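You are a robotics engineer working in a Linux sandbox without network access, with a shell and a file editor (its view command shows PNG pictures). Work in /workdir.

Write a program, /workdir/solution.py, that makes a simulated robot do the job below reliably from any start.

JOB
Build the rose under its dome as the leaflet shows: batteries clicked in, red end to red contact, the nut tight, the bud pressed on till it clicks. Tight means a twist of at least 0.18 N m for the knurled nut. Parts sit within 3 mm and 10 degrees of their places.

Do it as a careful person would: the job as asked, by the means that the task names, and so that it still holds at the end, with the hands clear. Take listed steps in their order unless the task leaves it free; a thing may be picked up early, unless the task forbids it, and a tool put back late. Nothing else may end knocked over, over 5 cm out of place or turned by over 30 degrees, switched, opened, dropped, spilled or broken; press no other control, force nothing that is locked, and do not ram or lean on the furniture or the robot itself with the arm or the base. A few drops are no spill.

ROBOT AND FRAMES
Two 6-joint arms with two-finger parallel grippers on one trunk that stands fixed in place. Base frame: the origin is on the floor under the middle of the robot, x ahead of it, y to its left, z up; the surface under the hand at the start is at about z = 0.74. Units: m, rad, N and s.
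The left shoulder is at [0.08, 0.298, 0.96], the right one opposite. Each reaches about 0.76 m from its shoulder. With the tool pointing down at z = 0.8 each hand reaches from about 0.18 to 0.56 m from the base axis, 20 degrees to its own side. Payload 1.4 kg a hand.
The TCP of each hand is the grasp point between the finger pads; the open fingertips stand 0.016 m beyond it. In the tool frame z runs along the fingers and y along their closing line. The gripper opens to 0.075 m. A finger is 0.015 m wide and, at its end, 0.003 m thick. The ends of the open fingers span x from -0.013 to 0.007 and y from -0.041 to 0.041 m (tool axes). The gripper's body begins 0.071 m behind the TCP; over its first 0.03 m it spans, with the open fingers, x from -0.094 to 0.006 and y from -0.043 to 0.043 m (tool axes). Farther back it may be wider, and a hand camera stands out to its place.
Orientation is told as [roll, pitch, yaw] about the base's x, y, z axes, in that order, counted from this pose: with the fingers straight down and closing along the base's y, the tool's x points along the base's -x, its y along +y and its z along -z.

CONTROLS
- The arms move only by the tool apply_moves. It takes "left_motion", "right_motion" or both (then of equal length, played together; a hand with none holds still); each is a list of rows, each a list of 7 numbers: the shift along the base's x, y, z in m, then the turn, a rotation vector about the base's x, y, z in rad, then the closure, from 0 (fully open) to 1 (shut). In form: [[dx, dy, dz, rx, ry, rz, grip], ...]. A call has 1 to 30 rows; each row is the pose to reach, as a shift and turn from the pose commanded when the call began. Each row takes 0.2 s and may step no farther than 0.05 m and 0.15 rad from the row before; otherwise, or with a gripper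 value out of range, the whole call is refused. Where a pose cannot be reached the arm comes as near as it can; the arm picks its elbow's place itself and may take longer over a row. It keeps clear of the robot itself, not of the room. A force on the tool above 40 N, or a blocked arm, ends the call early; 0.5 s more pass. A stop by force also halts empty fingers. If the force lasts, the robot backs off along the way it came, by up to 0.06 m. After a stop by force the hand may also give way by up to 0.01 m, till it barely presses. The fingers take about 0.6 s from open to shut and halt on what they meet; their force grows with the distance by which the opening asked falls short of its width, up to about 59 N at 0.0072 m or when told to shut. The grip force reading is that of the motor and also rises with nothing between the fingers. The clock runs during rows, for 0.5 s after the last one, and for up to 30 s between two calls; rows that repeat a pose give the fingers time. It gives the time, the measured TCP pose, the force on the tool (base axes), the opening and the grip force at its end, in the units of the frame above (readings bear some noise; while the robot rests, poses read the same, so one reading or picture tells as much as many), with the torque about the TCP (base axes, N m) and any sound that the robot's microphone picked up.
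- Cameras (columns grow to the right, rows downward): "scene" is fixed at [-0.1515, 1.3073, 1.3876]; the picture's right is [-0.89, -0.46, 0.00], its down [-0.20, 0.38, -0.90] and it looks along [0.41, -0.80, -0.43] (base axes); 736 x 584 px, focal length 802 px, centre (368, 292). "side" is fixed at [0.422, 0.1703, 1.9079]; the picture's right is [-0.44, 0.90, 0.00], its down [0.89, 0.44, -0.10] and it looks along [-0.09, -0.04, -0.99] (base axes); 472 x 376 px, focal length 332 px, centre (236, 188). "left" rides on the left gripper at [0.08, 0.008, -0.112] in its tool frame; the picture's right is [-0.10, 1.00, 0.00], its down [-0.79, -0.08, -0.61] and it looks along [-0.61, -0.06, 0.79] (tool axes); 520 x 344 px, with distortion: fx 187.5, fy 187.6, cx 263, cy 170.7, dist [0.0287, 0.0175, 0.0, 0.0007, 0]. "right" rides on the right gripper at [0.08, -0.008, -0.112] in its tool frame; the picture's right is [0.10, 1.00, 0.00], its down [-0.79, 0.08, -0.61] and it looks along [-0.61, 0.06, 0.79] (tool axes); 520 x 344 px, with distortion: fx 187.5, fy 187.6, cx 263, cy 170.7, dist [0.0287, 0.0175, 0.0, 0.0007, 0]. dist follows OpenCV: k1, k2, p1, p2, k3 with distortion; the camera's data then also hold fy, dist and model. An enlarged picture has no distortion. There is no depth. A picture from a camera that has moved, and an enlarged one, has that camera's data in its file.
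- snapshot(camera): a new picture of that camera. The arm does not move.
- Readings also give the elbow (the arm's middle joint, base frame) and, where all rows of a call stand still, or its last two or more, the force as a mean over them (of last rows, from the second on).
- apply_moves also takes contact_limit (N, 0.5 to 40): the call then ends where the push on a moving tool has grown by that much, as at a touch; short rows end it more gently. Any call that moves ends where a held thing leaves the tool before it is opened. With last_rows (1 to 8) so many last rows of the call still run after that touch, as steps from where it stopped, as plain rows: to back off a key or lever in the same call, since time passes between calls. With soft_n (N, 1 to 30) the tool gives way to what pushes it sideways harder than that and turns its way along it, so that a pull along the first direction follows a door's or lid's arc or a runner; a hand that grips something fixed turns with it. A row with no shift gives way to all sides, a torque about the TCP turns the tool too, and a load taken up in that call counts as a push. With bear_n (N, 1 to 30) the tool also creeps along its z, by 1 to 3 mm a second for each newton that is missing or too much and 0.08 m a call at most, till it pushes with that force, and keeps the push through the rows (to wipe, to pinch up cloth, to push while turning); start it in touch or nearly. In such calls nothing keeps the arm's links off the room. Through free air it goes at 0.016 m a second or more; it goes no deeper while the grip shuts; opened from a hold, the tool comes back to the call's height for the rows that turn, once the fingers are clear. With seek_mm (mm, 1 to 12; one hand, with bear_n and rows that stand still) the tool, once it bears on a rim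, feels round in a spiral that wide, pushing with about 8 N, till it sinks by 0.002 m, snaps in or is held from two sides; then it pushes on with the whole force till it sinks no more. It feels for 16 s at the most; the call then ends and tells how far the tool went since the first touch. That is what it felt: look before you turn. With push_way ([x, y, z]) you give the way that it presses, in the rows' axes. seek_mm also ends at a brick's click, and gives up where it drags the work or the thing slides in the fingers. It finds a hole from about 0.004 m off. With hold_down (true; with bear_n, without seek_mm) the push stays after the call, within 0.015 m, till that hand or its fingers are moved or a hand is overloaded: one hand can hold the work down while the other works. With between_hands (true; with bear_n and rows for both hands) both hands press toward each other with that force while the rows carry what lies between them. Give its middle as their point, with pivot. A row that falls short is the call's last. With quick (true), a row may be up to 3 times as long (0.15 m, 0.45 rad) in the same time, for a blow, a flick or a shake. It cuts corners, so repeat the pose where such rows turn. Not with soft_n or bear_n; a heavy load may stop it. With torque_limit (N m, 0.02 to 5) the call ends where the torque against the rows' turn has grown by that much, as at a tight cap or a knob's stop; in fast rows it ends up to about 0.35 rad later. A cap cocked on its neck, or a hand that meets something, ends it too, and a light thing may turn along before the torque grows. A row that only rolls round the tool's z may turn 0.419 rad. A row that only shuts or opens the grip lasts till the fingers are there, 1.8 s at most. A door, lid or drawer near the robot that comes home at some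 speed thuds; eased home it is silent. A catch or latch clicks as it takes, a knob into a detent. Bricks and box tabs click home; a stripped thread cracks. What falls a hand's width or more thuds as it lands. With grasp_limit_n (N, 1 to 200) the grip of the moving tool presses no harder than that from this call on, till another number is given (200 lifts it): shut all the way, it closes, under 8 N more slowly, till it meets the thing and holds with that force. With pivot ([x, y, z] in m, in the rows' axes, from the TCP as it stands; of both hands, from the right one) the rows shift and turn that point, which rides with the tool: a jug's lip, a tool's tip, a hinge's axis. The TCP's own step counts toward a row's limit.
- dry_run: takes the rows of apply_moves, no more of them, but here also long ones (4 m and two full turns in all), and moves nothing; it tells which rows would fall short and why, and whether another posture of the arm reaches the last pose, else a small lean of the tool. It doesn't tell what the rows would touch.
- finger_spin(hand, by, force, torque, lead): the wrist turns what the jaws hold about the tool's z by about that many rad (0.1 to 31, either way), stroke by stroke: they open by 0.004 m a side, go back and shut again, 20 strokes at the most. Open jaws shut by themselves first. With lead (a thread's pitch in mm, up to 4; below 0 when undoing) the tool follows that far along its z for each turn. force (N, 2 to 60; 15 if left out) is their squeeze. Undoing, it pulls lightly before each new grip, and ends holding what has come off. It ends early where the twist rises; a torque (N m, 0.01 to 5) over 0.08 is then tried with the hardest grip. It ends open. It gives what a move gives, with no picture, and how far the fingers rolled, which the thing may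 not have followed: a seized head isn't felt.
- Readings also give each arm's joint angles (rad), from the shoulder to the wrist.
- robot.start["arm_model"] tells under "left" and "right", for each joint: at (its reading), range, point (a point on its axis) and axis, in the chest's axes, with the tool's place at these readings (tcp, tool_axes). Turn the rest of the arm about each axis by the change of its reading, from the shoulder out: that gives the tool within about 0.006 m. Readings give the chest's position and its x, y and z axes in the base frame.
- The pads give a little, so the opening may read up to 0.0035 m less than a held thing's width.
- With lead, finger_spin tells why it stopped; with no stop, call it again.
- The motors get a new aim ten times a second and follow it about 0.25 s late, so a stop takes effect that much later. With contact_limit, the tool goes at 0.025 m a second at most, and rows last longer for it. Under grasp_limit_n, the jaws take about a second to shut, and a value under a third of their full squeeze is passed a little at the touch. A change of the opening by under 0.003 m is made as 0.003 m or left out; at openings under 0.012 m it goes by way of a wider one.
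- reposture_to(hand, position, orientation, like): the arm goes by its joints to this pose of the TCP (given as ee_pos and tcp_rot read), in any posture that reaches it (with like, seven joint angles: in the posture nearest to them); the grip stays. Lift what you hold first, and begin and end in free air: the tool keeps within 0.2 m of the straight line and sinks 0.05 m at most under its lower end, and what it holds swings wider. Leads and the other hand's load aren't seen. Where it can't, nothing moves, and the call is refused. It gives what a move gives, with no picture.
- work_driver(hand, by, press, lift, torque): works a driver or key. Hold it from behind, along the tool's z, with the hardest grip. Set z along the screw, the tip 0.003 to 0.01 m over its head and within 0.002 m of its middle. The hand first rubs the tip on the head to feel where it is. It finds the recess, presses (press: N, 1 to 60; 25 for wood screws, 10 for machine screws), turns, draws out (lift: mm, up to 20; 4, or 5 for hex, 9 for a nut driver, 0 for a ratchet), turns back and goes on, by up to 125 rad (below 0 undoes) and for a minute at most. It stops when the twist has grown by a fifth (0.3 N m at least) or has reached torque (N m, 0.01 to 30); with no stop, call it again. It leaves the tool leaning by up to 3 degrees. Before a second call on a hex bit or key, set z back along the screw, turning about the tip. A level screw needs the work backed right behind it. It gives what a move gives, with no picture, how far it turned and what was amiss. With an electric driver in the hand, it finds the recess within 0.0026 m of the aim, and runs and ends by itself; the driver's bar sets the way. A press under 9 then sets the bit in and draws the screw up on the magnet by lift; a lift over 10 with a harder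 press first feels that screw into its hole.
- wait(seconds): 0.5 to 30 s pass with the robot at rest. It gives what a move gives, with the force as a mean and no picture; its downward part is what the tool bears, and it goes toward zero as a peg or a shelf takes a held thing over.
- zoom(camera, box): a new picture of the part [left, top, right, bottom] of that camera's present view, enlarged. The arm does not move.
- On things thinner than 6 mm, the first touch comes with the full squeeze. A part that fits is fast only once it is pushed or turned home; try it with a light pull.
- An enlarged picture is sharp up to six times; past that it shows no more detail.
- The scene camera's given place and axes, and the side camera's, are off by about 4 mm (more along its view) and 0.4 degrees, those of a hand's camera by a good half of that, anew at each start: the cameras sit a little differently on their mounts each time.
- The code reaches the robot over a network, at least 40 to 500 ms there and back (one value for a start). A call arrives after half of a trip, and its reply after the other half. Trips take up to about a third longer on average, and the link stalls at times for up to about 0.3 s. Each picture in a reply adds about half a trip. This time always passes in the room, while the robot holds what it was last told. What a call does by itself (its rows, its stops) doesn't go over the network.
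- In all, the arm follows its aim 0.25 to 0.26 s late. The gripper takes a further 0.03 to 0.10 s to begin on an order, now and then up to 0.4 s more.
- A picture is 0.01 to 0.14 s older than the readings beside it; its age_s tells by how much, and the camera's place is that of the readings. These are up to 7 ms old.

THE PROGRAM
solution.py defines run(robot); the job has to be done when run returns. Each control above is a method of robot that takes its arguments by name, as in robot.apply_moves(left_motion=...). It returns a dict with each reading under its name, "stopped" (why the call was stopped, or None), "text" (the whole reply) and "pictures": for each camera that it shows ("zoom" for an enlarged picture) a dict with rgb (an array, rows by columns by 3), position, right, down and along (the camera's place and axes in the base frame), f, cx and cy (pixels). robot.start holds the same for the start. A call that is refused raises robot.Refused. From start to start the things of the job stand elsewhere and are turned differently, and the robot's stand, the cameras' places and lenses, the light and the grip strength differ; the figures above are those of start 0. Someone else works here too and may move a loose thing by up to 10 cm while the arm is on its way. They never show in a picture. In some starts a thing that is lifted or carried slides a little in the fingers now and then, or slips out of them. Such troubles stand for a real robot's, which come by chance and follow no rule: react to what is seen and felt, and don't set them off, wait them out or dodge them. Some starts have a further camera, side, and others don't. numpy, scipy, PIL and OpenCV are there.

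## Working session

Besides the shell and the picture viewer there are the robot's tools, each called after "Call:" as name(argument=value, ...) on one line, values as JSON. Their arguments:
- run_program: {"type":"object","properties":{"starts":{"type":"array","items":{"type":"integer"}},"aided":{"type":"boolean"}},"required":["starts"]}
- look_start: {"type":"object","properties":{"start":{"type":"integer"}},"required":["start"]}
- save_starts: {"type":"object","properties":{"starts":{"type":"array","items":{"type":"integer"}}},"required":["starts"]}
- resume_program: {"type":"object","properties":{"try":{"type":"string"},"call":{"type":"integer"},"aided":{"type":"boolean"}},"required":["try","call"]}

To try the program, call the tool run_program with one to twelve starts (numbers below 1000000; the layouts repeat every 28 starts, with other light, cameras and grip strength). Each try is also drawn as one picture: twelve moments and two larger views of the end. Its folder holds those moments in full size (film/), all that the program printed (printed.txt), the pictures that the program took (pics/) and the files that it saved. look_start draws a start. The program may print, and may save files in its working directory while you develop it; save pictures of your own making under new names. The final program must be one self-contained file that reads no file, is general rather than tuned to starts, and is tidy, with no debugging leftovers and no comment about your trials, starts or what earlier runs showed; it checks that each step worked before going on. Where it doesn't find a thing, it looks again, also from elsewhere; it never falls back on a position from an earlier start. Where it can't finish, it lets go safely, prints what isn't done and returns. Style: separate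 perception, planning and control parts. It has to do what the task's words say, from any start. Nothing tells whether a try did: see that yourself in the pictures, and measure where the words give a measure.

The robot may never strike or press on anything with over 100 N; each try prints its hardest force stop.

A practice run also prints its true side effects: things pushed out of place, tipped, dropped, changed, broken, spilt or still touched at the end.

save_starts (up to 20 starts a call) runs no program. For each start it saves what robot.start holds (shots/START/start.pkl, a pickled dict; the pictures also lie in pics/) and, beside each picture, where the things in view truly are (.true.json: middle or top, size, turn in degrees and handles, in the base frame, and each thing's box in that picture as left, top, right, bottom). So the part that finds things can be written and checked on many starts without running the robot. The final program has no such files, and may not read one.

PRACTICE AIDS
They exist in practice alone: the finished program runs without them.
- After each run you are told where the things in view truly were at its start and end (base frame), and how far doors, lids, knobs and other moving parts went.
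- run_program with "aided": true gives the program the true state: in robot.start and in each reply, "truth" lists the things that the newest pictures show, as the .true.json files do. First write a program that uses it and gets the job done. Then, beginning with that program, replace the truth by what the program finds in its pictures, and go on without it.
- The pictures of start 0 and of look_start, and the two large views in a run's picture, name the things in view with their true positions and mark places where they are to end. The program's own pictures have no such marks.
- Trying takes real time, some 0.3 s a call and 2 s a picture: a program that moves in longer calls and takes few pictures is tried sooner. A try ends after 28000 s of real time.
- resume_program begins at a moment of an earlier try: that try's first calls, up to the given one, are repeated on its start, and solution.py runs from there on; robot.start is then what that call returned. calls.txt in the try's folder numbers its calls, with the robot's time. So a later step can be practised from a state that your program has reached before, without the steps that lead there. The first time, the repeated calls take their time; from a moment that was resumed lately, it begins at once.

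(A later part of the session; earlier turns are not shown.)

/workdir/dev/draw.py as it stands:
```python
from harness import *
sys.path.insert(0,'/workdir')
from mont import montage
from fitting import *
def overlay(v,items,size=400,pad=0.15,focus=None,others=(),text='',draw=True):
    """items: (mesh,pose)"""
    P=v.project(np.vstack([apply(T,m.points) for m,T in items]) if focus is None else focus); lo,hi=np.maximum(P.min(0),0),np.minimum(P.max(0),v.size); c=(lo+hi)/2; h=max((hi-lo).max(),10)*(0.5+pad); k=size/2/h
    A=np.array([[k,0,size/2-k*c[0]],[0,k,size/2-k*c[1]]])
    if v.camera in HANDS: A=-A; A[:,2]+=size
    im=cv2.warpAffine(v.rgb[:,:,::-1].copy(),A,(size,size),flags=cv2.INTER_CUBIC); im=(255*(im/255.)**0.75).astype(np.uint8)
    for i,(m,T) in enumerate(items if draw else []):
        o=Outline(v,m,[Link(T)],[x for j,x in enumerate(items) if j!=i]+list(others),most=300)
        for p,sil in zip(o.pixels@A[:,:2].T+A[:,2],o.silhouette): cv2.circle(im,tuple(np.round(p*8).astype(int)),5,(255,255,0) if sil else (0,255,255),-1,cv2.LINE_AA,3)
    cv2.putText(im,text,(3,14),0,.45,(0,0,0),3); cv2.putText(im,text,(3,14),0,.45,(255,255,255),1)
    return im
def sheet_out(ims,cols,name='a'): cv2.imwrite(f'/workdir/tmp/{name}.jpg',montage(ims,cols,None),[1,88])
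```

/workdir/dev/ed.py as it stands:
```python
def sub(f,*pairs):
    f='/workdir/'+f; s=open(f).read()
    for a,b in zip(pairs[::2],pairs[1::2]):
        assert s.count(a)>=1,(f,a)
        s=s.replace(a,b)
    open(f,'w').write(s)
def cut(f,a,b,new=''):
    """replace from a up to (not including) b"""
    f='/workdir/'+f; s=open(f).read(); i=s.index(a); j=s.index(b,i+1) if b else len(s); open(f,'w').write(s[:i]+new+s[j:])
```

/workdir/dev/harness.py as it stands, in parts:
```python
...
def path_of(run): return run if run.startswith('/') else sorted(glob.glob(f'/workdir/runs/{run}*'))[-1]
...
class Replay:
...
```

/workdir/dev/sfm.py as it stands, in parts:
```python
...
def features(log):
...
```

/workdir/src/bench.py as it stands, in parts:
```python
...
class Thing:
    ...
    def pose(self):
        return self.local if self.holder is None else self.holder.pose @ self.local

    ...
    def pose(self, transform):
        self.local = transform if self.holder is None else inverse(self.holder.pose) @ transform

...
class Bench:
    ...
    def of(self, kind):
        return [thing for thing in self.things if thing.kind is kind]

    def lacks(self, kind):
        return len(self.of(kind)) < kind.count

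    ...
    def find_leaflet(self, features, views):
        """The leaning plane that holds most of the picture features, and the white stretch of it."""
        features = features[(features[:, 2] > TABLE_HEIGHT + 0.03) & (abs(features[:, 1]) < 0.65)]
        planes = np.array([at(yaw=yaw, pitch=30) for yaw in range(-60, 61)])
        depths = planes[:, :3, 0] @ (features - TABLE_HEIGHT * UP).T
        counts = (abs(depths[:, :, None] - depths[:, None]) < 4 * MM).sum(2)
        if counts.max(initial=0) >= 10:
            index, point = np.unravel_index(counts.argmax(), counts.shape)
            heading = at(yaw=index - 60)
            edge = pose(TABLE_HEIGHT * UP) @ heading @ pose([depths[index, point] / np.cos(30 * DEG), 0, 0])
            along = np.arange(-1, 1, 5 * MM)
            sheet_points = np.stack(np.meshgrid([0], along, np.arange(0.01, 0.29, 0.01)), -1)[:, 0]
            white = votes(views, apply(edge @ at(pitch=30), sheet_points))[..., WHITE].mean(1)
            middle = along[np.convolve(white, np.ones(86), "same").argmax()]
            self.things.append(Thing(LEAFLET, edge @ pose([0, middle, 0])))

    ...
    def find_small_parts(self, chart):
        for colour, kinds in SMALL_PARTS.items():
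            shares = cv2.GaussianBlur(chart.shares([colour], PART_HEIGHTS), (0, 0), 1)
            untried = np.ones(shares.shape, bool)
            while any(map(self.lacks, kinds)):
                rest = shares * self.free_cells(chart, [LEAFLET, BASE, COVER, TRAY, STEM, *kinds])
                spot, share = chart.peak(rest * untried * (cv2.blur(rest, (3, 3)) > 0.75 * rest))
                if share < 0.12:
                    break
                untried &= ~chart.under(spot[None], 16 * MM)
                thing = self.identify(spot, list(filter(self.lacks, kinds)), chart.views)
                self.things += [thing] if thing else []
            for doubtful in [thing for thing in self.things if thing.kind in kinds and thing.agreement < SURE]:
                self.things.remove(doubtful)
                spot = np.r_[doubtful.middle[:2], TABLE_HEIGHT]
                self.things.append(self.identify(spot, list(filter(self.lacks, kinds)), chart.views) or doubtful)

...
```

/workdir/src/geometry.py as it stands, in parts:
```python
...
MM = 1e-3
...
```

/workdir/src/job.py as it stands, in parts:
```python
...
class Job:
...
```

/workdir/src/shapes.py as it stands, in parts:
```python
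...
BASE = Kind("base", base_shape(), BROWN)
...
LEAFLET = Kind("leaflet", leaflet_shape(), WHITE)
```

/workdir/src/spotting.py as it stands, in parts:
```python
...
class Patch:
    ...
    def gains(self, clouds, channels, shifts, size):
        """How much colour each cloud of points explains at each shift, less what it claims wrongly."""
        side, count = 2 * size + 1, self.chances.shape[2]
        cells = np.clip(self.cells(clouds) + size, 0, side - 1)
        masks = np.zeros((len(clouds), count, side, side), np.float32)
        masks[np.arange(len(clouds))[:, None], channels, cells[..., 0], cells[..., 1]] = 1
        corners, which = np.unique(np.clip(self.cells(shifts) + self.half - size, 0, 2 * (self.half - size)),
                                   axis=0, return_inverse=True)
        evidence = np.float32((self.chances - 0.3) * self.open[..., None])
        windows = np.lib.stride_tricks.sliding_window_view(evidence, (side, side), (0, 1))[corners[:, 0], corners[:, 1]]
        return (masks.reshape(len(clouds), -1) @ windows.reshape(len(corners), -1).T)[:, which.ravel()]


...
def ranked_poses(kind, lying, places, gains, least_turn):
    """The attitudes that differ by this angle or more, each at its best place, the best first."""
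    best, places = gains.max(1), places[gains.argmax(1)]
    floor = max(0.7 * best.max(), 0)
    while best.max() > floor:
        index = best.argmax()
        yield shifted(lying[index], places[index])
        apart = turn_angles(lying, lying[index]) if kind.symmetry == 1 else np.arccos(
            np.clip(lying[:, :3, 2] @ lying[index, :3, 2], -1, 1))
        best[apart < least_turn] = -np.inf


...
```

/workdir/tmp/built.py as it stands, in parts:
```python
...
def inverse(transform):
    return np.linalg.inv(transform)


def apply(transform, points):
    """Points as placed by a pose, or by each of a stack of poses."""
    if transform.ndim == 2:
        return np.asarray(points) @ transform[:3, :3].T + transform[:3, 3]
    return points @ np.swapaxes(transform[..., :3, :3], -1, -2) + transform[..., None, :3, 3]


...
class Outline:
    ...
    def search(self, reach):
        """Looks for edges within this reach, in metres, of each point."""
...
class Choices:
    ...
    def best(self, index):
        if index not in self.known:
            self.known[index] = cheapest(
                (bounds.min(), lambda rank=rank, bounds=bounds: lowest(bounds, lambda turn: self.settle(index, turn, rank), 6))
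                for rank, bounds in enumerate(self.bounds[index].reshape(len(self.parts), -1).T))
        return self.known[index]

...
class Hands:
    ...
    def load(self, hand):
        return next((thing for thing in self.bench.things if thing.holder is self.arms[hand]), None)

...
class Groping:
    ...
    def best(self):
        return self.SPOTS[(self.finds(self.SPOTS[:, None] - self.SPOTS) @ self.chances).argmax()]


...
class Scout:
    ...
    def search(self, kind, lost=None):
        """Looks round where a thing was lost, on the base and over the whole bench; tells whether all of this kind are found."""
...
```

View /workdir/tmp/a.jpg

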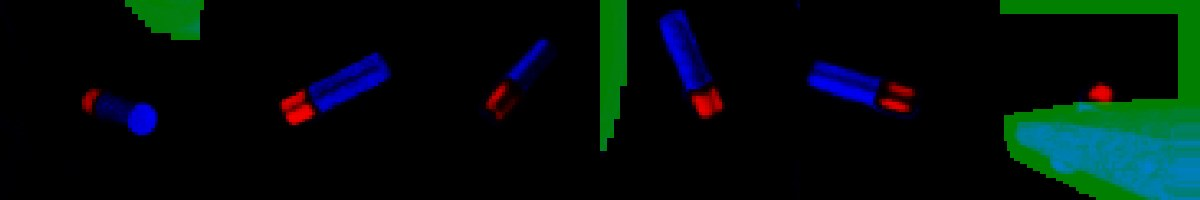

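```bash
cd /workdir/dev; export OMP_NUM_THREADS=1; python3 - <<'E'
from ed import *
sub('src/spotting.py','evidence = np.float32((self.chances - 0.3) * self.open[..., None])','evidence = np.float32((self.chances - 0.3 / count ** 0.5) * self.open[..., None])',
'floor = max(0.7 * best.max(), 0)','floor = best.max() - 0.3 * abs(best.max())')
sub('src/bench.py','if share < 0.12:','if share < 0.15:',
'''            middle = along[np.convolve(white, np.ones(86), "same").argmax()]
''','''            marks = apply(inverse(edge), features[abs(depths[index] - depths[index, point]) < 4 * MM])[:, 1]
            middle = along[(np.convolve(white, np.ones(86), "same") * (abs(along[:, None] - marks) < 0.215).mean(1) ** 2).argmax()]
''')
E
cat runs.txt | tr '\n' ' '; ls ../tmp/lay | tr '\n' ' '; cat > t2.py <<'E'
from devjob import *
for f in sorted(glob.glob('../tmp/lay/J*.pkl'))+sorted(glob.glob('../runs/03[1-6]*/ck_*_start.pkl')):
    try:
        J=pickle.load(open(f,'rb')); J=J[0] if isinstance(J,tuple) else J
        import re; s=int(re.search(r'start(\d+)',f).group(1))
        print(s%28,f[-32:],[t.pose[:2,3].round(3) for t in J.bench.of(LEAFLET)],J.bench.of(BASE)[0].middle[:2].round(3))
    except Exception as e: print(f,e)
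E
python3 t2.py | sort -n | cut -c1-140
```

```text
011_start0 011_start1 024_start2 012_start3 024_start4 025_start5 025_start6 012_start7 012_start8 026_start9 026_start10 012_start11 027_start13 012_start14 012_start15 027_start16 027_start17 027_start18 028_start19 028_start20 028_start21 028_start22 029_start23 029_start24 029_start25 029_start26 J011_start0.pkl J011_start1.pkl J012_start11.pkl J012_start14.pkl J012_start15.pkl J012_start3.pkl J012_start7.pkl J012_start8.pkl J024_start2.pkl J024_start4.pkl J025_start5.pkl J025_start6.pkl J026_start10.pkl J026_start9.pkl J027_start13.pkl J027_start16.pkl J027_start17.pkl J027_start18.pkl J028_start19.pkl J028_start20.pkl J028_start21.pkl J028_start22.pkl J029_start23.pkl J029_start24.pkl J029_start25.pkl J029_start26.pkl 0 ../tmp/lay/J011_start0.pkl [array([0.645, 0.117])] [0.429 0.107]
0 ns/031_start28/ck_0102_start.pkl [array([0.652, 0.119])] [0.435 0.109]
1 ../tmp/lay/J011_start1.pkl [array([ 0.692, -0.088])] [ 0.535 -0.24 ]
1 ns/031_start29/ck_0102_start.pkl [array([ 0.696, -0.083])] [ 0.539 -0.238]
2 ../tmp/lay/J024_start2.pkl [array([ 0.7  , -0.242])] [ 0.462 -0.224]
2 ns/031_start30/ck_0102_start.pkl [array([ 0.696, -0.237])] [ 0.459 -0.219]
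3 ../tmp/lay/J012_start3.pkl [array([0.734, 0.004])] [ 0.596 -0.076]
3 ns/031_start31/ck_0103_start.pkl [array([0.736, 0.009])] [ 0.598 -0.075]
3 ns/034_start59/ck_0102_start.pkl [array([ 0.735, -0.001])] [ 0.598 -0.081]
3 ns/035_start87/ck_0101_start.pkl [array([0.734, 0.004])] [ 0.597 -0.077]
4 ../tmp/lay/J024_start4.pkl [array([ 0.642, -0.313])] [ 0.436 -0.212]
4 ns/033_start32/ck_0101_start.pkl [array([ 0.646, -0.308])] [ 0.441 -0.209]
5 ../tmp/lay/J025_start5.pkl [array([ 0.704, -0.2  ])] [ 0.359 -0.225]
5 ns/033_start33/ck_0102_start.pkl [array([ 0.706, -0.192])] [ 0.362 -0.217]
5 ns/034_start61/ck_0101_start.pkl [array([ 0.707, -0.198])] [ 0.363 -0.222]
5 ns/035_start89/ck_0101_start.pkl [array([ 0.707, -0.198])] [ 0.362 -0.227]
6 ../tmp/lay/J025_start6.pkl [array([ 0.695, -0.209])] [ 0.478 -0.109]
6 ns/033_start34/ck_0102_start.pkl [array([ 0.696, -0.199])] [ 0.48  -0.099]
7 ../tmp/lay/J012_start7.pkl [array([0.705, 0.167])] [0.525 0.084]
7 ns/033_start35/ck_0103_start.pkl [array([ 0.72 , -0.583])] [0.526 0.095]
7 ns/034_start63/ck_0102_start.pkl [array([0.703, 0.172])] [0.522 0.088]
8 ../tmp/lay/J012_start8.pkl [array([ 0.761, -0.697])] [ 0.476 -0.147]
8 ns/033_start36/ck_0101_start.pkl [array([ 0.694, -0.158])] [ 0.476 -0.135]
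8 ns/034_start64/ck_0100_start.pkl [array([ 0.697, -0.153])] [ 0.477 -0.135]
9 ../tmp/lay/J026_start9.pkl [array([ 0.691, -0.292])] [ 0.544 -0.33 ]
9 ns/033_start37/ck_0101_start.pkl [array([0.713, 0.773])] [ 0.546 -0.321]
10 ../tmp/lay/J026_start10.pkl [array([ 0.712, -0.165])] [ 0.45  -0.204]
10 ns/035_start38/ck_0100_start.pkl [array([ 0.716, -0.17 ])] [ 0.453 -0.207]
11 ../tmp/lay/J012_start11.pkl [array([ 0.699, -0.169])] [ 0.467 -0.133]
11 ns/035_start39/ck_0103_start.pkl [array([ 0.656, -0.728])] [ 0.466 -0.126]
12 ns/035_start40/ck_0101_start.pkl [array([ 0.684, -0.351])] [ 0.513 -0.295]
13 ../tmp/lay/J027_start13.pkl [array([0.707, 0.758])] [ 0.475 -0.086]
13 ns/034_start41/ck_0102_start.pkl [array([ 0.693, -0.097])] [ 0.477 -0.085]
14 ../tmp/lay/J012_start14.pkl [array([ 0.7  , -0.096])] [ 0.463 -0.18 ]
14 ns/035_start42/ck_0097_start.pkl [array([ 0.7  , -0.101])] [ 0.462 -0.184]
15 ../tmp/lay/J012_start15.pkl [array([ 0.674, -0.24 ])] [ 0.467 -0.162]
15 ns/036_start43/ck_0100_start.pkl [array([ 0.669, -0.24 ])] [ 0.463 -0.159]
16 ../tmp/lay/J027_start16.pkl [array([ 0.652, -0.753])] [ 0.49  -0.212]
16 ns/034_start44/ck_0102_start.pkl [array([ 0.673, -0.149])] [ 0.492 -0.217]
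17 ../tmp/lay/J027_start17.pkl [array([ 0.663, -0.108])] [ 0.454 -0.106]
17 ns/036_start45/ck_0100_start.pkl [array([ 0.667, -0.108])] [ 0.458 -0.104]
18 ../tmp/lay/J027_start18.pkl [array([ 0.709, -0.26 ])] [ 0.479 -0.198]
18 ns/036_start46/ck_0100_start.pkl [array([ 0.709, -0.265])] [ 0.478 -0.203]
19 ../tmp/lay/J028_start19.pkl [array([ 0.673, -0.233])] [ 0.458 -0.204]
19 ns/036_start47/ck_0099_start.pkl [array([ 0.687, -0.743])] [ 0.464 -0.199]
20 ../tmp/lay/J028_start20.pkl [array([ 0.735, -0.587])] [0.475 0.078]
20 ns/036_start48/ck_0102_start.pkl [array([0.699, 0.112])] [0.475 0.087]
21 ../tmp/lay/J028_start21.pkl [array([ 0.684, -0.225])] [ 0.369 -0.2  ]
21 ns/036_start49/ck_0101_start.pkl [array([ 0.686, -0.23 ])] [ 0.371 -0.202]
22 ../tmp/lay/J028_start22.pkl [array([ 0.702, -0.278])] [ 0.416 -0.213]
23 ../tmp/lay/J029_start23.pkl [array([ 0.721, -0.7  ])] [0.47  0.006]
24 ../tmp/lay/J029_start24.pkl [array([ 0.69 , -0.094])] [ 0.47  -0.155]
25 ../tmp/lay/J029_start25.pkl [array([ 0.676, -0.704])] [ 0.463 -0.104]
26 ../tmp/lay/J029_start26.pkl [array([ 0.69 , -0.359])] [ 0.514 -0.34 ]
```

```bash
cd /workdir/dev; export OMP_NUM_THREADS=1; cat > resurvey.py <<'E'
"""dev: the survey with fresh code, against what was found before"""
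from devjob import *
run=sys.argv[1]; f=f'/workdir/tmp/lay/J{run}.pkl'
old=pickle.load(open(f,'rb'))[0] if os.path.exists(f) else pickle.load(open(glob.glob(path_of(run)+'/ck_*_start.pkl')[0],'rb'))
t=time.time(); R=Replay(run); J=Job(R); J.rig.robot=None; pickle.dump((J,R.start['pictures']),open(f,'wb'))
out=[]
for x in J.bench.things:
    d=min([np.linalg.norm(x.middle-o.middle) for o in old.bench.of(x.kind)],default=1)
    if d>.003 or x.agreement<.5: out.append(f'{x.kind.name} {d*1e3:.0f}mm {x.agreement:.2f}')
print(run,'%.0fs'%(time.time()-t),[x.pose[:2,3].round(3) for x in J.bench.of(LEAFLET)],'lacks',[k.name for k in {s.kind for s in STEPS} if J.bench.lacks(k)],out)
E
echo 036_start47 027_start16 033_start35 012_start8 033_start37 035_start39 027_start13 028_start20 029_start23 029_start25 036_start45 011_start0 011_start1 026_start9 012_start3 029_start26 | tr ' ' '\n' | timeout 570 xargs -P2 -I{} python3 resurvey.py {} 2>&1 | cut -c1-200
```

```text
027_start16 34s [array([ 0.673, -0.144])] lacks [] ['leaflet 610mm 1.00', 'battery 350mm 0.77']
036_start47 51s [array([ 0.678, -0.228])] lacks [] ['leaflet 515mm 1.00', 'battery 259mm 0.75']
033_start35 32s [array([0.707, 0.177])] lacks [] ['leaflet 760mm 1.00']
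012_start8 31s [array([ 0.696, -0.166])] lacks [] ['leaflet 535mm 1.00']
033_start37 30s [array([ 0.695, -0.282])] lacks [] ['leaflet 1055mm 1.00']
035_start39 32s [array([ 0.696, -0.164])] lacks [] ['leaflet 565mm 1.00']
027_start13 44s [array([ 0.692, -0.097])] lacks [] ['leaflet 855mm 1.00', 'battery 148mm 0.83']
028_start20 31s [array([0.699, 0.102])] lacks [] ['leaflet 690mm 1.00']
029_start23 28s [array([ 0.699, -0.066])] lacks [] ['leaflet 635mm 1.00']
029_start25 33s [array([ 0.719, -0.09 ])] lacks [] ['leaflet 615mm 1.00']
036_start45 36s [array([ 0.667, -0.108])] lacks [] []
011_start0 32s [array([0.645, 0.117])] lacks [] []
011_start1 34s [array([ 0.692, -0.088])] lacks [] []
026_start9 31s [array([ 0.691, -0.292])] lacks [] []
012_start3 29s [array([ 0.734, -0.001])] lacks [] ['leaflet 5mm 1.00']
029_start26 29s [array([ 0.69 , -0.359])] lacks [] []
```

```bash
cd /workdir; grep -n "=====\|PLAN\|TROUBLE\|found\|moved" runs/036_start45/notes.txt | tail -32 | cut -c1-170; cat src/grasps.py
```

```text
137:[351] ===== stem t=456
138:[352] PLAN front leaf left 2.3 36.1 w 14.0 None
146:[370] PLAN front leaf right 1.1 37.0 w 14.0 None
158:[390] ===== front leaf t=523
159:[391] PLAN left leaf left 4.1 7.1 w 14.0 None
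165:[404] PLAN left leaf right 1.1 7.0 w 14.0 None
177:[430] ===== left leaf t=592
178:[431] PLAN right leaf right 4.4 14.2 w 14.0 None
198:[478] ===== right leaf t=664
199:[479] PLAN calyx right 0.1 10.2 w 39.0 None
213:[505] ===== calyx t=704
214:[506] PLAN back petal right 3.4 9.0 w 4.0 None
230:[539] ===== back petal t=753
231:[540] PLAN right petal left 3.1 10.3 w 4.0 None
247:[575] ===== right petal t=797
248:[576] PLAN left petal left 5.5 8.6 w 44.0 None
251:[582] TROUBLE something is in the way of the left hand
252:[583] PLAN left petal left 6.8 7.4 w 44.0 None
254:[586] TROUBLE the petal is not where it was
267:[607] found far board 1.00 [517.6 238.8 754. ] 1.0
268:[607] found petal 0.46 [606.5 283.4 744.9] 9.4
269:[607] found petal 0.43 [543.1 311.9 745.4] 3.0
270:[607] PLAN left petal left 0.8 27.3 w 44.8 makeshift None
272:[610] PLAN left petal left 6.0 8.3 w 44.0 None
288:[647] ===== left petal t=922
289:[648] TROUBLE no hand can pick up the petal
290:[649] TROUBLE no hand can pick up the petal
291:[650] TROUBLE no hand can pick up the petal
292:[651] TROUBLE no hand can pick up the petal
293:[652] TROUBLE no hand can pick up the petal
294:[653] TROUBLE no hand can pick up the petal
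295:[654] TROUBLE no hand can pick up the petal
from functools import lru_cache
import itertools
import cv2
import numpy as np
from geometry import *
from shapes import *
from robotshape import *
from collision import *

# ----------------------------------------------------------------------------
# Ways to hold each kind of part.
# ----------------------------------------------------------------------------
STANDOFF = 0.045
TIP = np.array([0.9 * MM, 0, FINGERTIP])


def backed(tools, distance):
    """Tool poses drawn back along their fingers."""
    return tools @ pose(-distance * UP)


class Grasp:
    """A tool pose in the part's frame; settled is where it is once the part has swivelled into line with the pads."""

    def __init__(self, kind, transform, width, cost=0.0, settled=None, gaps=(7, 4.5, 2.8), places=True, passes=False):
        self.kind, self.pose, self.width, self.cost = kind, transform, width, cost
        self.settled = transform if settled is None else settled
        self.places, self.passes = places, passes
        self.openings = [min(width + 2 * gap * MM, FULL_OPENING) for gap in gaps]

    @lru_cache(4096)
    def fits(self, opening):
        """Whether the fingers get round the part at this opening, and shut on it where they should."""
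        if not opening:
            return True
        part = own_surface(self.kind)
        coming = moved(np.array([backed(self.pose, back) for back in (0, 0.01, 0.025)]), hand_balls(round(opening, 3)))
        shut = moved(self.settled, hand_balls(round(self.width + 3 * MM, 3)))
        return part.room(coming, 2 * MM).min() > 1.5 * MM and part.room(shut, 2 * MM) > 0.6 * MM


@lru_cache
def own_surface(kind):
    return Obstacles([surface(kind.mesh, np.eye(4))])


def pinch(centre, closing, approach, depth):
    """The tool pose with the fingertips this many millimetres beyond a point."""
    return pose(np.asarray(centre) * MM, frame(approach, closing)) @ at(0.45 * depth - 0.9, 0, depth - FINGERTIP / MM)


def on_pad(across, along):
    """Whether places, counted from the middle of a finger's end, lie on its face."""
    return (across < 5.3 * MM) & (across > 0.9 * along - 5.3 * MM) & (along <= 0)


def squared_up(kind, tool):
    """The tool pose near this one at which the fingers shut furthest on a thin part, and the width between them."""
    slopes = np.stack(np.meshgrid(*[np.linspace(-0.4, 0.4, 33)] * 2), -1).reshape(-1, 2)
    for _ in range(2):
        points = apply(inverse(tool), kind.mesh.scatter(MM)[0]) - TIP
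        points = points[on_pad(points[:, 0], points[:, 2])]
        middle = points.mean(0)
        sides = points[:, 1] - slopes @ (points - middle)[:, [0, 2]].T
        highs, lows = (sides + 0.05 * points[:, 2]).max(1), (sides - 0.05 * points[:, 2]).min(1)
        best = (highs - lows).argmin()
        centre = TIP + (middle[0], (highs + lows)[best] / 2, middle[2])
        tool = tool @ pose(centre, rotation([-slopes[best, 1], 0, slopes[best, 0]])) @ pose(-centre * (1, 0, 1))
    return tool, (highs - lows)[best]


def across_axis(kind, width, spots, tilts, yaws=(0,), **options):
    """Pinches across the part's axis; spots are (height, depth) in order of merit, tilt 0 comes from the top."""
    return [Grasp(kind, at(yaw=yaw) @ at(z=height, pitch=tilt) @ pinch((0, 0, 0), Y_AXIS, -UP, depth), width * MM,
                  0.15 * rank, **options)
            for (rank, (height, depth)), tilt, yaw in itertools.product(enumerate(spots), tilts, yaws)]


def tab_pinches():
    """A petal is light and swivels into line when its tab is pinched askew."""
    grasps = []
    for straight in across_axis(PETAL, 4, [(-6, 4), (-6, 2.2)], range(-180, 180, 15), (0, 180)):
        for twist, roll in itertools.product(range(-30, 31, 15), (-18, 0, 18)):
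            askew = at(z=13) @ at(yaw=twist, roll=roll) @ at(z=-13)
            grasps.append(Grasp(PETAL, straight.pose @ askew, 4 * MM, straight.cost + (twist / 35) ** 2 + (roll / 25) ** 2,
                                straight.pose, (8, 5.5, 3.5), places=False))
    return grasps


def edge_pinches():
    """Across a petal's whole width."""
    edge = petal_wall(0.7, 1.0)
    straight = [Grasp(PETAL, at(edge[0], 0, edge[2]) @ at(yaw=yaw, pitch=tilt) @ pinch((0, 0, 0), Y_AXIS, -UP, depth),
                      44 * MM, 1.2 + 0.2 * (depth < 4), places=False)
                for yaw in (0, 180) for tilt in range(-180, 180, 15) for depth in (5, 2.5)]
    return straight


def wall_pinches():
    grasps = []
    for up, across, slant, side in itertools.product((0.75, 0.86), (0, -0.35, 0.35, -0.65, 0.65), range(-80, 81, 20), (1, -1)):
        centre, higher, beside = petal_wall(np.array([0, 0.01, 0]) + up, np.array([0, 0, 0.01]) + across)
        normal = unit(np.cross(beside - centre, higher - centre))
        approach = rotation(normal * slant * DEG) @ (np.cross(normal, np.cross(normal, UP)))
        tool, width = squared_up(PETAL, pinch(centre, side * normal, approach, 4))
        if width < 4.5 * MM:
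            grasps.append(Grasp(PETAL, tool, width + 0.5 * MM, 100 * width + 0.3 * (slant / 80) ** 2, gaps=(6, 4), passes=True))
    return grasps


def blade_pinches():
    slope = at(35, 0, 20, pitch=-10)
    pinches = [squared_up(LEAF, slope @ at(yaw=yaw) @ pinch((0, 0, 0), side * UP, -X_AXIS, 3))
               for yaw in range(-100, 101, 20) for side in (1, -1)]
    return [Grasp(LEAF, tool, width + 0.5 * MM, 0.5 + 100 * width, passes=True) for tool, width in pinches]


def presses(kind):
    """Holds for pressing a part home, counted from its top: the bud is pinched, else the shut fingertips are set on it."""
    if kind is BUD:
        return across_axis(kind, 17, [(-8.3, 3), (-7.3, 3)], range(-75, 76, 5))
    return [Grasp(kind, at(pitch=tilt) @ pinch((0, 0, 0), Y_AXIS, -UP, 0) @ at(np.clip(tilt / 8, -4, 4)), 0.0)
            for tilt in range(-70, 71, 10)]


@lru_cache
def grasps_of(kind):
    every, upper = range(-180, 180, 15), range(-120, 121, 12)
    sideways = [tilt * side for tilt in range(30, 151, 12) for side in (1, -1)]
    return {
        BATTERY: lambda: across_axis(kind, 14, [(0, 4.5), (0, 3.2), (0, 2)], sideways),
        COVER: lambda: across_axis(kind, 32, [(10.5, 5), (12, 5), (14, 5)], range(-60, 61, 10)),
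        NUT: lambda: across_axis(kind, 31, [(6.5, 5), (8, 5), (9.5, 5), (10, 4)], every),
        STEM: lambda: (across_axis(kind, 6, [(70, 9), (90, 8), (70, 3)], upper, passes=True)
                       + across_axis(kind, 6, [(70, 9), (70, 3), (70, 1.5), (45, 1.5), (70, 0), (45, 0)], sideways)),
        LEAF: lambda: blade_pinches() + across_axis(kind, 14, [(7, 4.5), (10, 4.5), (12.5, 4)], every,
                                                    [yaw + side for yaw in range(-45, 46, 15) for side in (0, 180)]),
        CALYX: lambda: across_axis(kind, 39, [(14, 6), (17, 5)], every, range(0, 90, 15)),
        PETAL: lambda: tab_pinches() + edge_pinches() + wall_pinches(),
        LARGE_RING: lambda: across_axis(kind, 53, [(33, 5.5), (34.5, 4)], upper, gaps=(7, 4.5)),
        SMALL_RING: lambda: across_axis(kind, 36, [(29.5, 4)], upper, gaps=(7, 4.5)),
        BUD: lambda: (across_axis(kind, 17, [(25.5, 4), (26.5, 4)], upper, passes=True)
                      + across_axis(kind, 15.5, [(10, 4), (8, 4), (7, 2.5)], sideways, places=False)),
        DOME: lambda: across_axis(kind, 23.6, [(175, 9)], range(-90, 91, 10), gaps=(10, 7)),
    }[kind]()


# ----------------------------------------------------------------------------
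# Makeshift holds on a part that lies badly, for the attitudes that the arm can take there.
# ----------------------------------------------------------------------------
CELL = 1.25 * MM
DISCS = [cv2.getStructuringElement(cv2.MORPH_ELLIPSE, (size, size)) for size in (5, 9)]
PAD = np.uint8(on_pad(*np.meshgrid(np.arange(-21, 5) * CELL, np.arange(-18, 1) * CELL)))


def tips_drop(matrix, width):
    """How far the lowest corner of the fingers' ends lies under the point between them."""
    return 5.3 * MM * abs(matrix[2, 0]) + (width / 2 + 2.4 * MM) * abs(matrix[2, 1])


def snatches(kind, part, matrices):
    """Pinches at the places where the width between the fingers changes least with an error in their place."""
    middle, grasps = apply(part, kind.mesh.middle), []
    points = apply(part, kind.mesh.scatter(max(1.1 * MM, kind.mesh.radius / 35))[0]) - middle
    half = int(kind.mesh.radius / CELL) + 10
    across, along = np.meshgrid(*[np.arange(-half, half + 1) * CELL] * 2)
    for matrix in matrices:
        local = points @ matrix
        cells = tuple(np.round(local[:, [2, 0]].T / CELL).astype(int) + half)
        sides = np.full((2, *across.shape), -1, np.float32)
        for side, way in zip(sides, (1, -1)):
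            np.maximum.at(side, cells, np.float32(way * local[:, 1]))
            side[:] = cv2.dilate(side, PAD, anchor=(21, 18))
        width, tips = sides.sum(0), np.stack([across, (sides[0] - sides[1]) / 2, along], -1)
        near_loss, far_loss = (width - cv2.erode(width, disc) for disc in DISCS)
        cost = (0.4 * near_loss + 0.15 * np.minimum(far_loss, 6 * MM)) / MM + 12 * np.hypot(across, along)
        lowest_corner = tips @ matrix[2] - tips_drop(matrix, width + 6 * MM)
        cost[(width < 0) | (width > 0.062) | (near_loss > 1.6 * MM) | (lowest_corner < points[:, 2].min() + 1.2 * MM)] = np.inf
        for _ in range(4):
            cell = np.unravel_index(cost.argmin(), cost.shape)
            pinched = local[on_pad(*(local - tips[cell] - (0, 0, CELL / 2))[:, [0, 2]].T)]
            if cost[cell] == np.inf or not len(pinched):
                break
            touches = [pinched[way * pinched[:, 1] > (way * pinched[:, 1]).max() - 0.5 * MM].mean(0) for way in (1, -1)]
            slant = (np.linalg.norm((touches[0] - touches[1])[[0, 2]]) - 2 * MM) / (width[cell] + 4 * MM)
            if slant < 0.55:
                tool = pose(middle + matrix @ (tips[cell] - TIP), matrix)
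                grasps.append(Grasp(kind, inverse(part) @ tool, max(float(width[cell]), 2 * MM),
                                    cost[cell] + 5 * max(0, slant) ** 2, places=False))
            cost[np.hypot(across - across[cell], along - along[cell]) < 7 * MM] = np.inf
    return grasps


def holds_down(kind, part, matrices):
    """The shut fingertips set on the low, open places of a flat part."""
    points, grasps = apply(part, kind.mesh.scatter(4 * MM)[0]), []
    outline = cv2.convexHull(np.float32(points[:, :2]))
    depths = np.array([cv2.pointPolygonTest(outline, np.float32(point[:2]), True) for point in points])
    spots = np.flatnonzero((depths > 7 * MM) & (points[:, 2] < points[:, 2].min() + 6 * MM))
    for matrix, spot in zip(matrices, itertools.cycle(spots)):
        tool = inverse(part) @ pose(points[spot] + (tips_drop(matrix, 0) + MM) * UP - matrix @ TIP, matrix)
        if own_surface(kind).room(moved(shifted(tool, 3 * MM * part[2, :3]), hand_balls(0.0))) > 0.5 * MM:
            grasps.append(Grasp(kind, tool, 0.0, 100 * (depths.max() - depths[spot]), gaps=(0,)))
    return grasps
```

```bash
cd /workdir/dev; export OMP_NUM_THREADS=1; sed -n 248,289p ../runs/036_start45/notes.txt | cut -c1-150; cat why.py looks.py; python3 looks.py 036_start45 576 625 4
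```

```text
[576] PLAN left petal left 5.5 8.6 w 44.0 None
[579] before pick petal 0.77 d[0.3 1.5 -0.9 3deg] le/sc
[580] at grasp [-2.3 -2.5 12.8] elbow 0.57
[582] TROUBLE something is in the way of the left hand
[583] PLAN left petal left 6.8 7.4 w 44.0 None
[586] before pick petal 0.33 d[-0.7 -0.8 0.9 1deg] le/sc
[586] TROUBLE the petal is not where it was
[607] refit far board 0.33
[607] refit small ring 0.44
[607] refit petal 0.37
[607] refit petal 0.41
[607] [0.6211 0.2804] [('petal', 0.41), ('petal', 0.36), ('petal', 0.34), ('petal', 0.34), ('petal', 0.29)]
[607] [0.5451 0.3084] [('petal', 0.29), ('petal', 0.28), ('petal', 0.05), ('petal', 0.0), ('petal', 0.0)]
[607] [0.6011 0.2764] [('petal', 0.44), ('petal', 0.41), ('petal', 0.34), ('petal', 0.33), ('petal', 0.32)]
[607] [0.5571 0.3284] [('petal', 0.31), ('petal', 0.21), ('petal', 0.18), ('petal', 0.17), ('petal', 0.17)]
[607] [0.5811 0.2524] [('petal', 0.3), ('petal', 0.21), ('petal', 0.16)]
[607] [0.5371 0.3284] [('petal', 0.62), ('petal', 0.2), ('petal', 0.16), ('petal', 0.16), ('petal', 0.07)]
[607] [0.6059 0.2828] [('petal', 0.46), ('petal', 0.36), ('petal', 0.35), ('petal', 0.35), ('petal', 0.29)]
[607] [0.5396 0.3144] [('petal', 0.43), ('petal', 0.22), ('petal', 0.2), ('petal', 0.13), ('petal', 0.11)]
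[607] found far board 1.00 [517.6 238.8 754. ] 1.0
[607] found petal 0.46 [606.5 283.4 744.9] 9.4
[607] found petal 0.43 [543.1 311.9 745.4] 3.0
[607] PLAN left petal left 0.8 27.3 w 44.8 makeshift None
[610] before pick petal 0.74 d[0.4 -1.2 -1.5 5deg] le/sc
[610] PLAN left petal left 6.0 8.3 w 44.0 None
[613] before pick petal 0.72 d[2.8 1.0 -0.5 1deg] le/sc
[615] at grasp [-1.9 0.3 -0.4] elbow 0.59
[616] shut 43.9 18.7
[619] hold petal 0.88 d[-1.5 1.7 -1.5 4deg] le/sc
[624] before handover petal 0.87 d[-0.1 0.1 0.1 0deg] ri/le/sc
[625] at grasp [ 0.4 -0.7 1. ] elbow 1.51
[626] shut 4.1 50.9
[630] hold petal 0.87 d[1.5 -1.4 1.9 5deg] ri/le
[630] seat 0.2 36.5 0.0
[636] aim petal 0.88 d[0.1 -0.3 -0.8 1deg] calyx 0.72 d[0.0 0.1 -0.0 0deg] all 0.75 ri/sc/si
[636] hover [-2.8 -0.2 15.4]
[641] lowered [0. 0. 0.] [ 0.3 0.3 15.9] [0.3 0.2 5.3] 12.0
[642] down [-0.5 1.2 0.3] 0.0
[647] raw [0.1 1.1 0.5]
[647] CHECK petal 0.89 d[0.1 1.1 0.5 3deg] calyx 0.69 d[-0.2 0.1 -0.2 2deg] [0.1 1.1 0.5] 3 ri/sc/si
[647] ===== left petal t=922
[648] TROUBLE no hand can pick up the petal
"""why.py RUN: where the dry run got stuck"""
from fake import *
def plan_view(J,size=300,centre=(.45,0),half=.45,mark=()):
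    im=np.full((size,size,3),235,np.uint8); k=size/2/half; tris=[]
    C={RED:(40,40,200),GREEN:(40,140,40),BROWN:(30,60,110),WOOD:(120,180,210),BRASS:(0,190,220),PINK:(180,130,240),DARK:(30,30,30),WHITE:(255,255,255),GLASS:(230,220,200)}
    for t in J.bench.things:
        m=t.kind.mesh; P=apply(t.pose,m.points)
        for f,c in zip(m.faces,m.colours):
            p=P[f]; n=unit(np.cross(p[1]-p[0],p[2]-p[0])+1e-15); tris.append((p[:,2].mean(),p,tuple(float(x)*(.55+.45*abs(n[2])) for x in C.get(c,(128,128,128)))))
    px=lambda p:np.round(np.stack([size/2-k*(p[...,1]-centre[1]),size/2-k*(p[...,0]-centre[0])],-1)*8).astype(np.int32)
    for z,p,c in sorted(tris,key=lambda t:t[0]): cv2.fillConvexPoly(im,px(p),c,cv2.LINE_AA,3)
    for t in mark: cv2.circle(im,tuple(px(t.middle)),int(8*k*.04),(255,0,255),1,cv2.LINE_AA,3)
    return im
def stuck(run):
    J=pickle.load(open(f'/workdir/tmp/fake/{run}/stuck.pkl','rb')); return J,J.next_step()
if __name__=='__main__':
    ims=[]
    for run in sys.argv[1:]:
        J,step=stuck(run); T=[t for t in J.bench.of(step.kind) if not isinstance(t.holder,Thing)]
        for t in T:
            pl=J.planner(t,step); s=''
            for h in HANDS:
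                P=Picks(J.models[h],pl.obstacles[h],t.pose@t.kind.turns,pl.grasps,0.05); ok=np.flatnonzero(P.least<np.inf); good=[i for i in ok[np.argsort(P.least[ok])][:400] if P.best(i)]
                d,p=pl.onward(h); s+=f' | {h} r={np.linalg.norm(t.middle[:2]-J.models[h].chain.foot[:2]):.2f} reach {len(ok)} free {len(good)} direct {sum(d[good]<np.inf)} pass {sum(p[good]<np.inf)} down {sum(pl.put_down_bounds(h)[good]<3)} seat {bool(lowest(pl.places[h].least,pl.places[h].best,60))}'
            print(run[4:],step.name,t.middle.round(2),'unrest %.0f'%(t.kind.unrest(t.pose)/DEG),s,flush=True)
            im=plan_view(J,300,t.middle[:2],.12,[t]); cv2.putText(im,run[4:],(3,14),0,.45,(0,0,0),1); ims.append(im)
    sheet_out(ims[:20],5)
"""looks.py RUN first last [cols]"""
from draw import *
r=path_of(sys.argv[1]); a,b=int(sys.argv[2]),int(sys.argv[3]); F=[f for f in sorted(glob.glob(r+'/looks/*.jpg')) if a<=int(os.path.basename(f)[:4])<=b]
print(len(F)); cv2.imwrite('/workdir/tmp/a.jpg',montage(F[:24],int(sys.argv[4]) if len(sys.argv)>4 else 4,None),[1,85])
13
```

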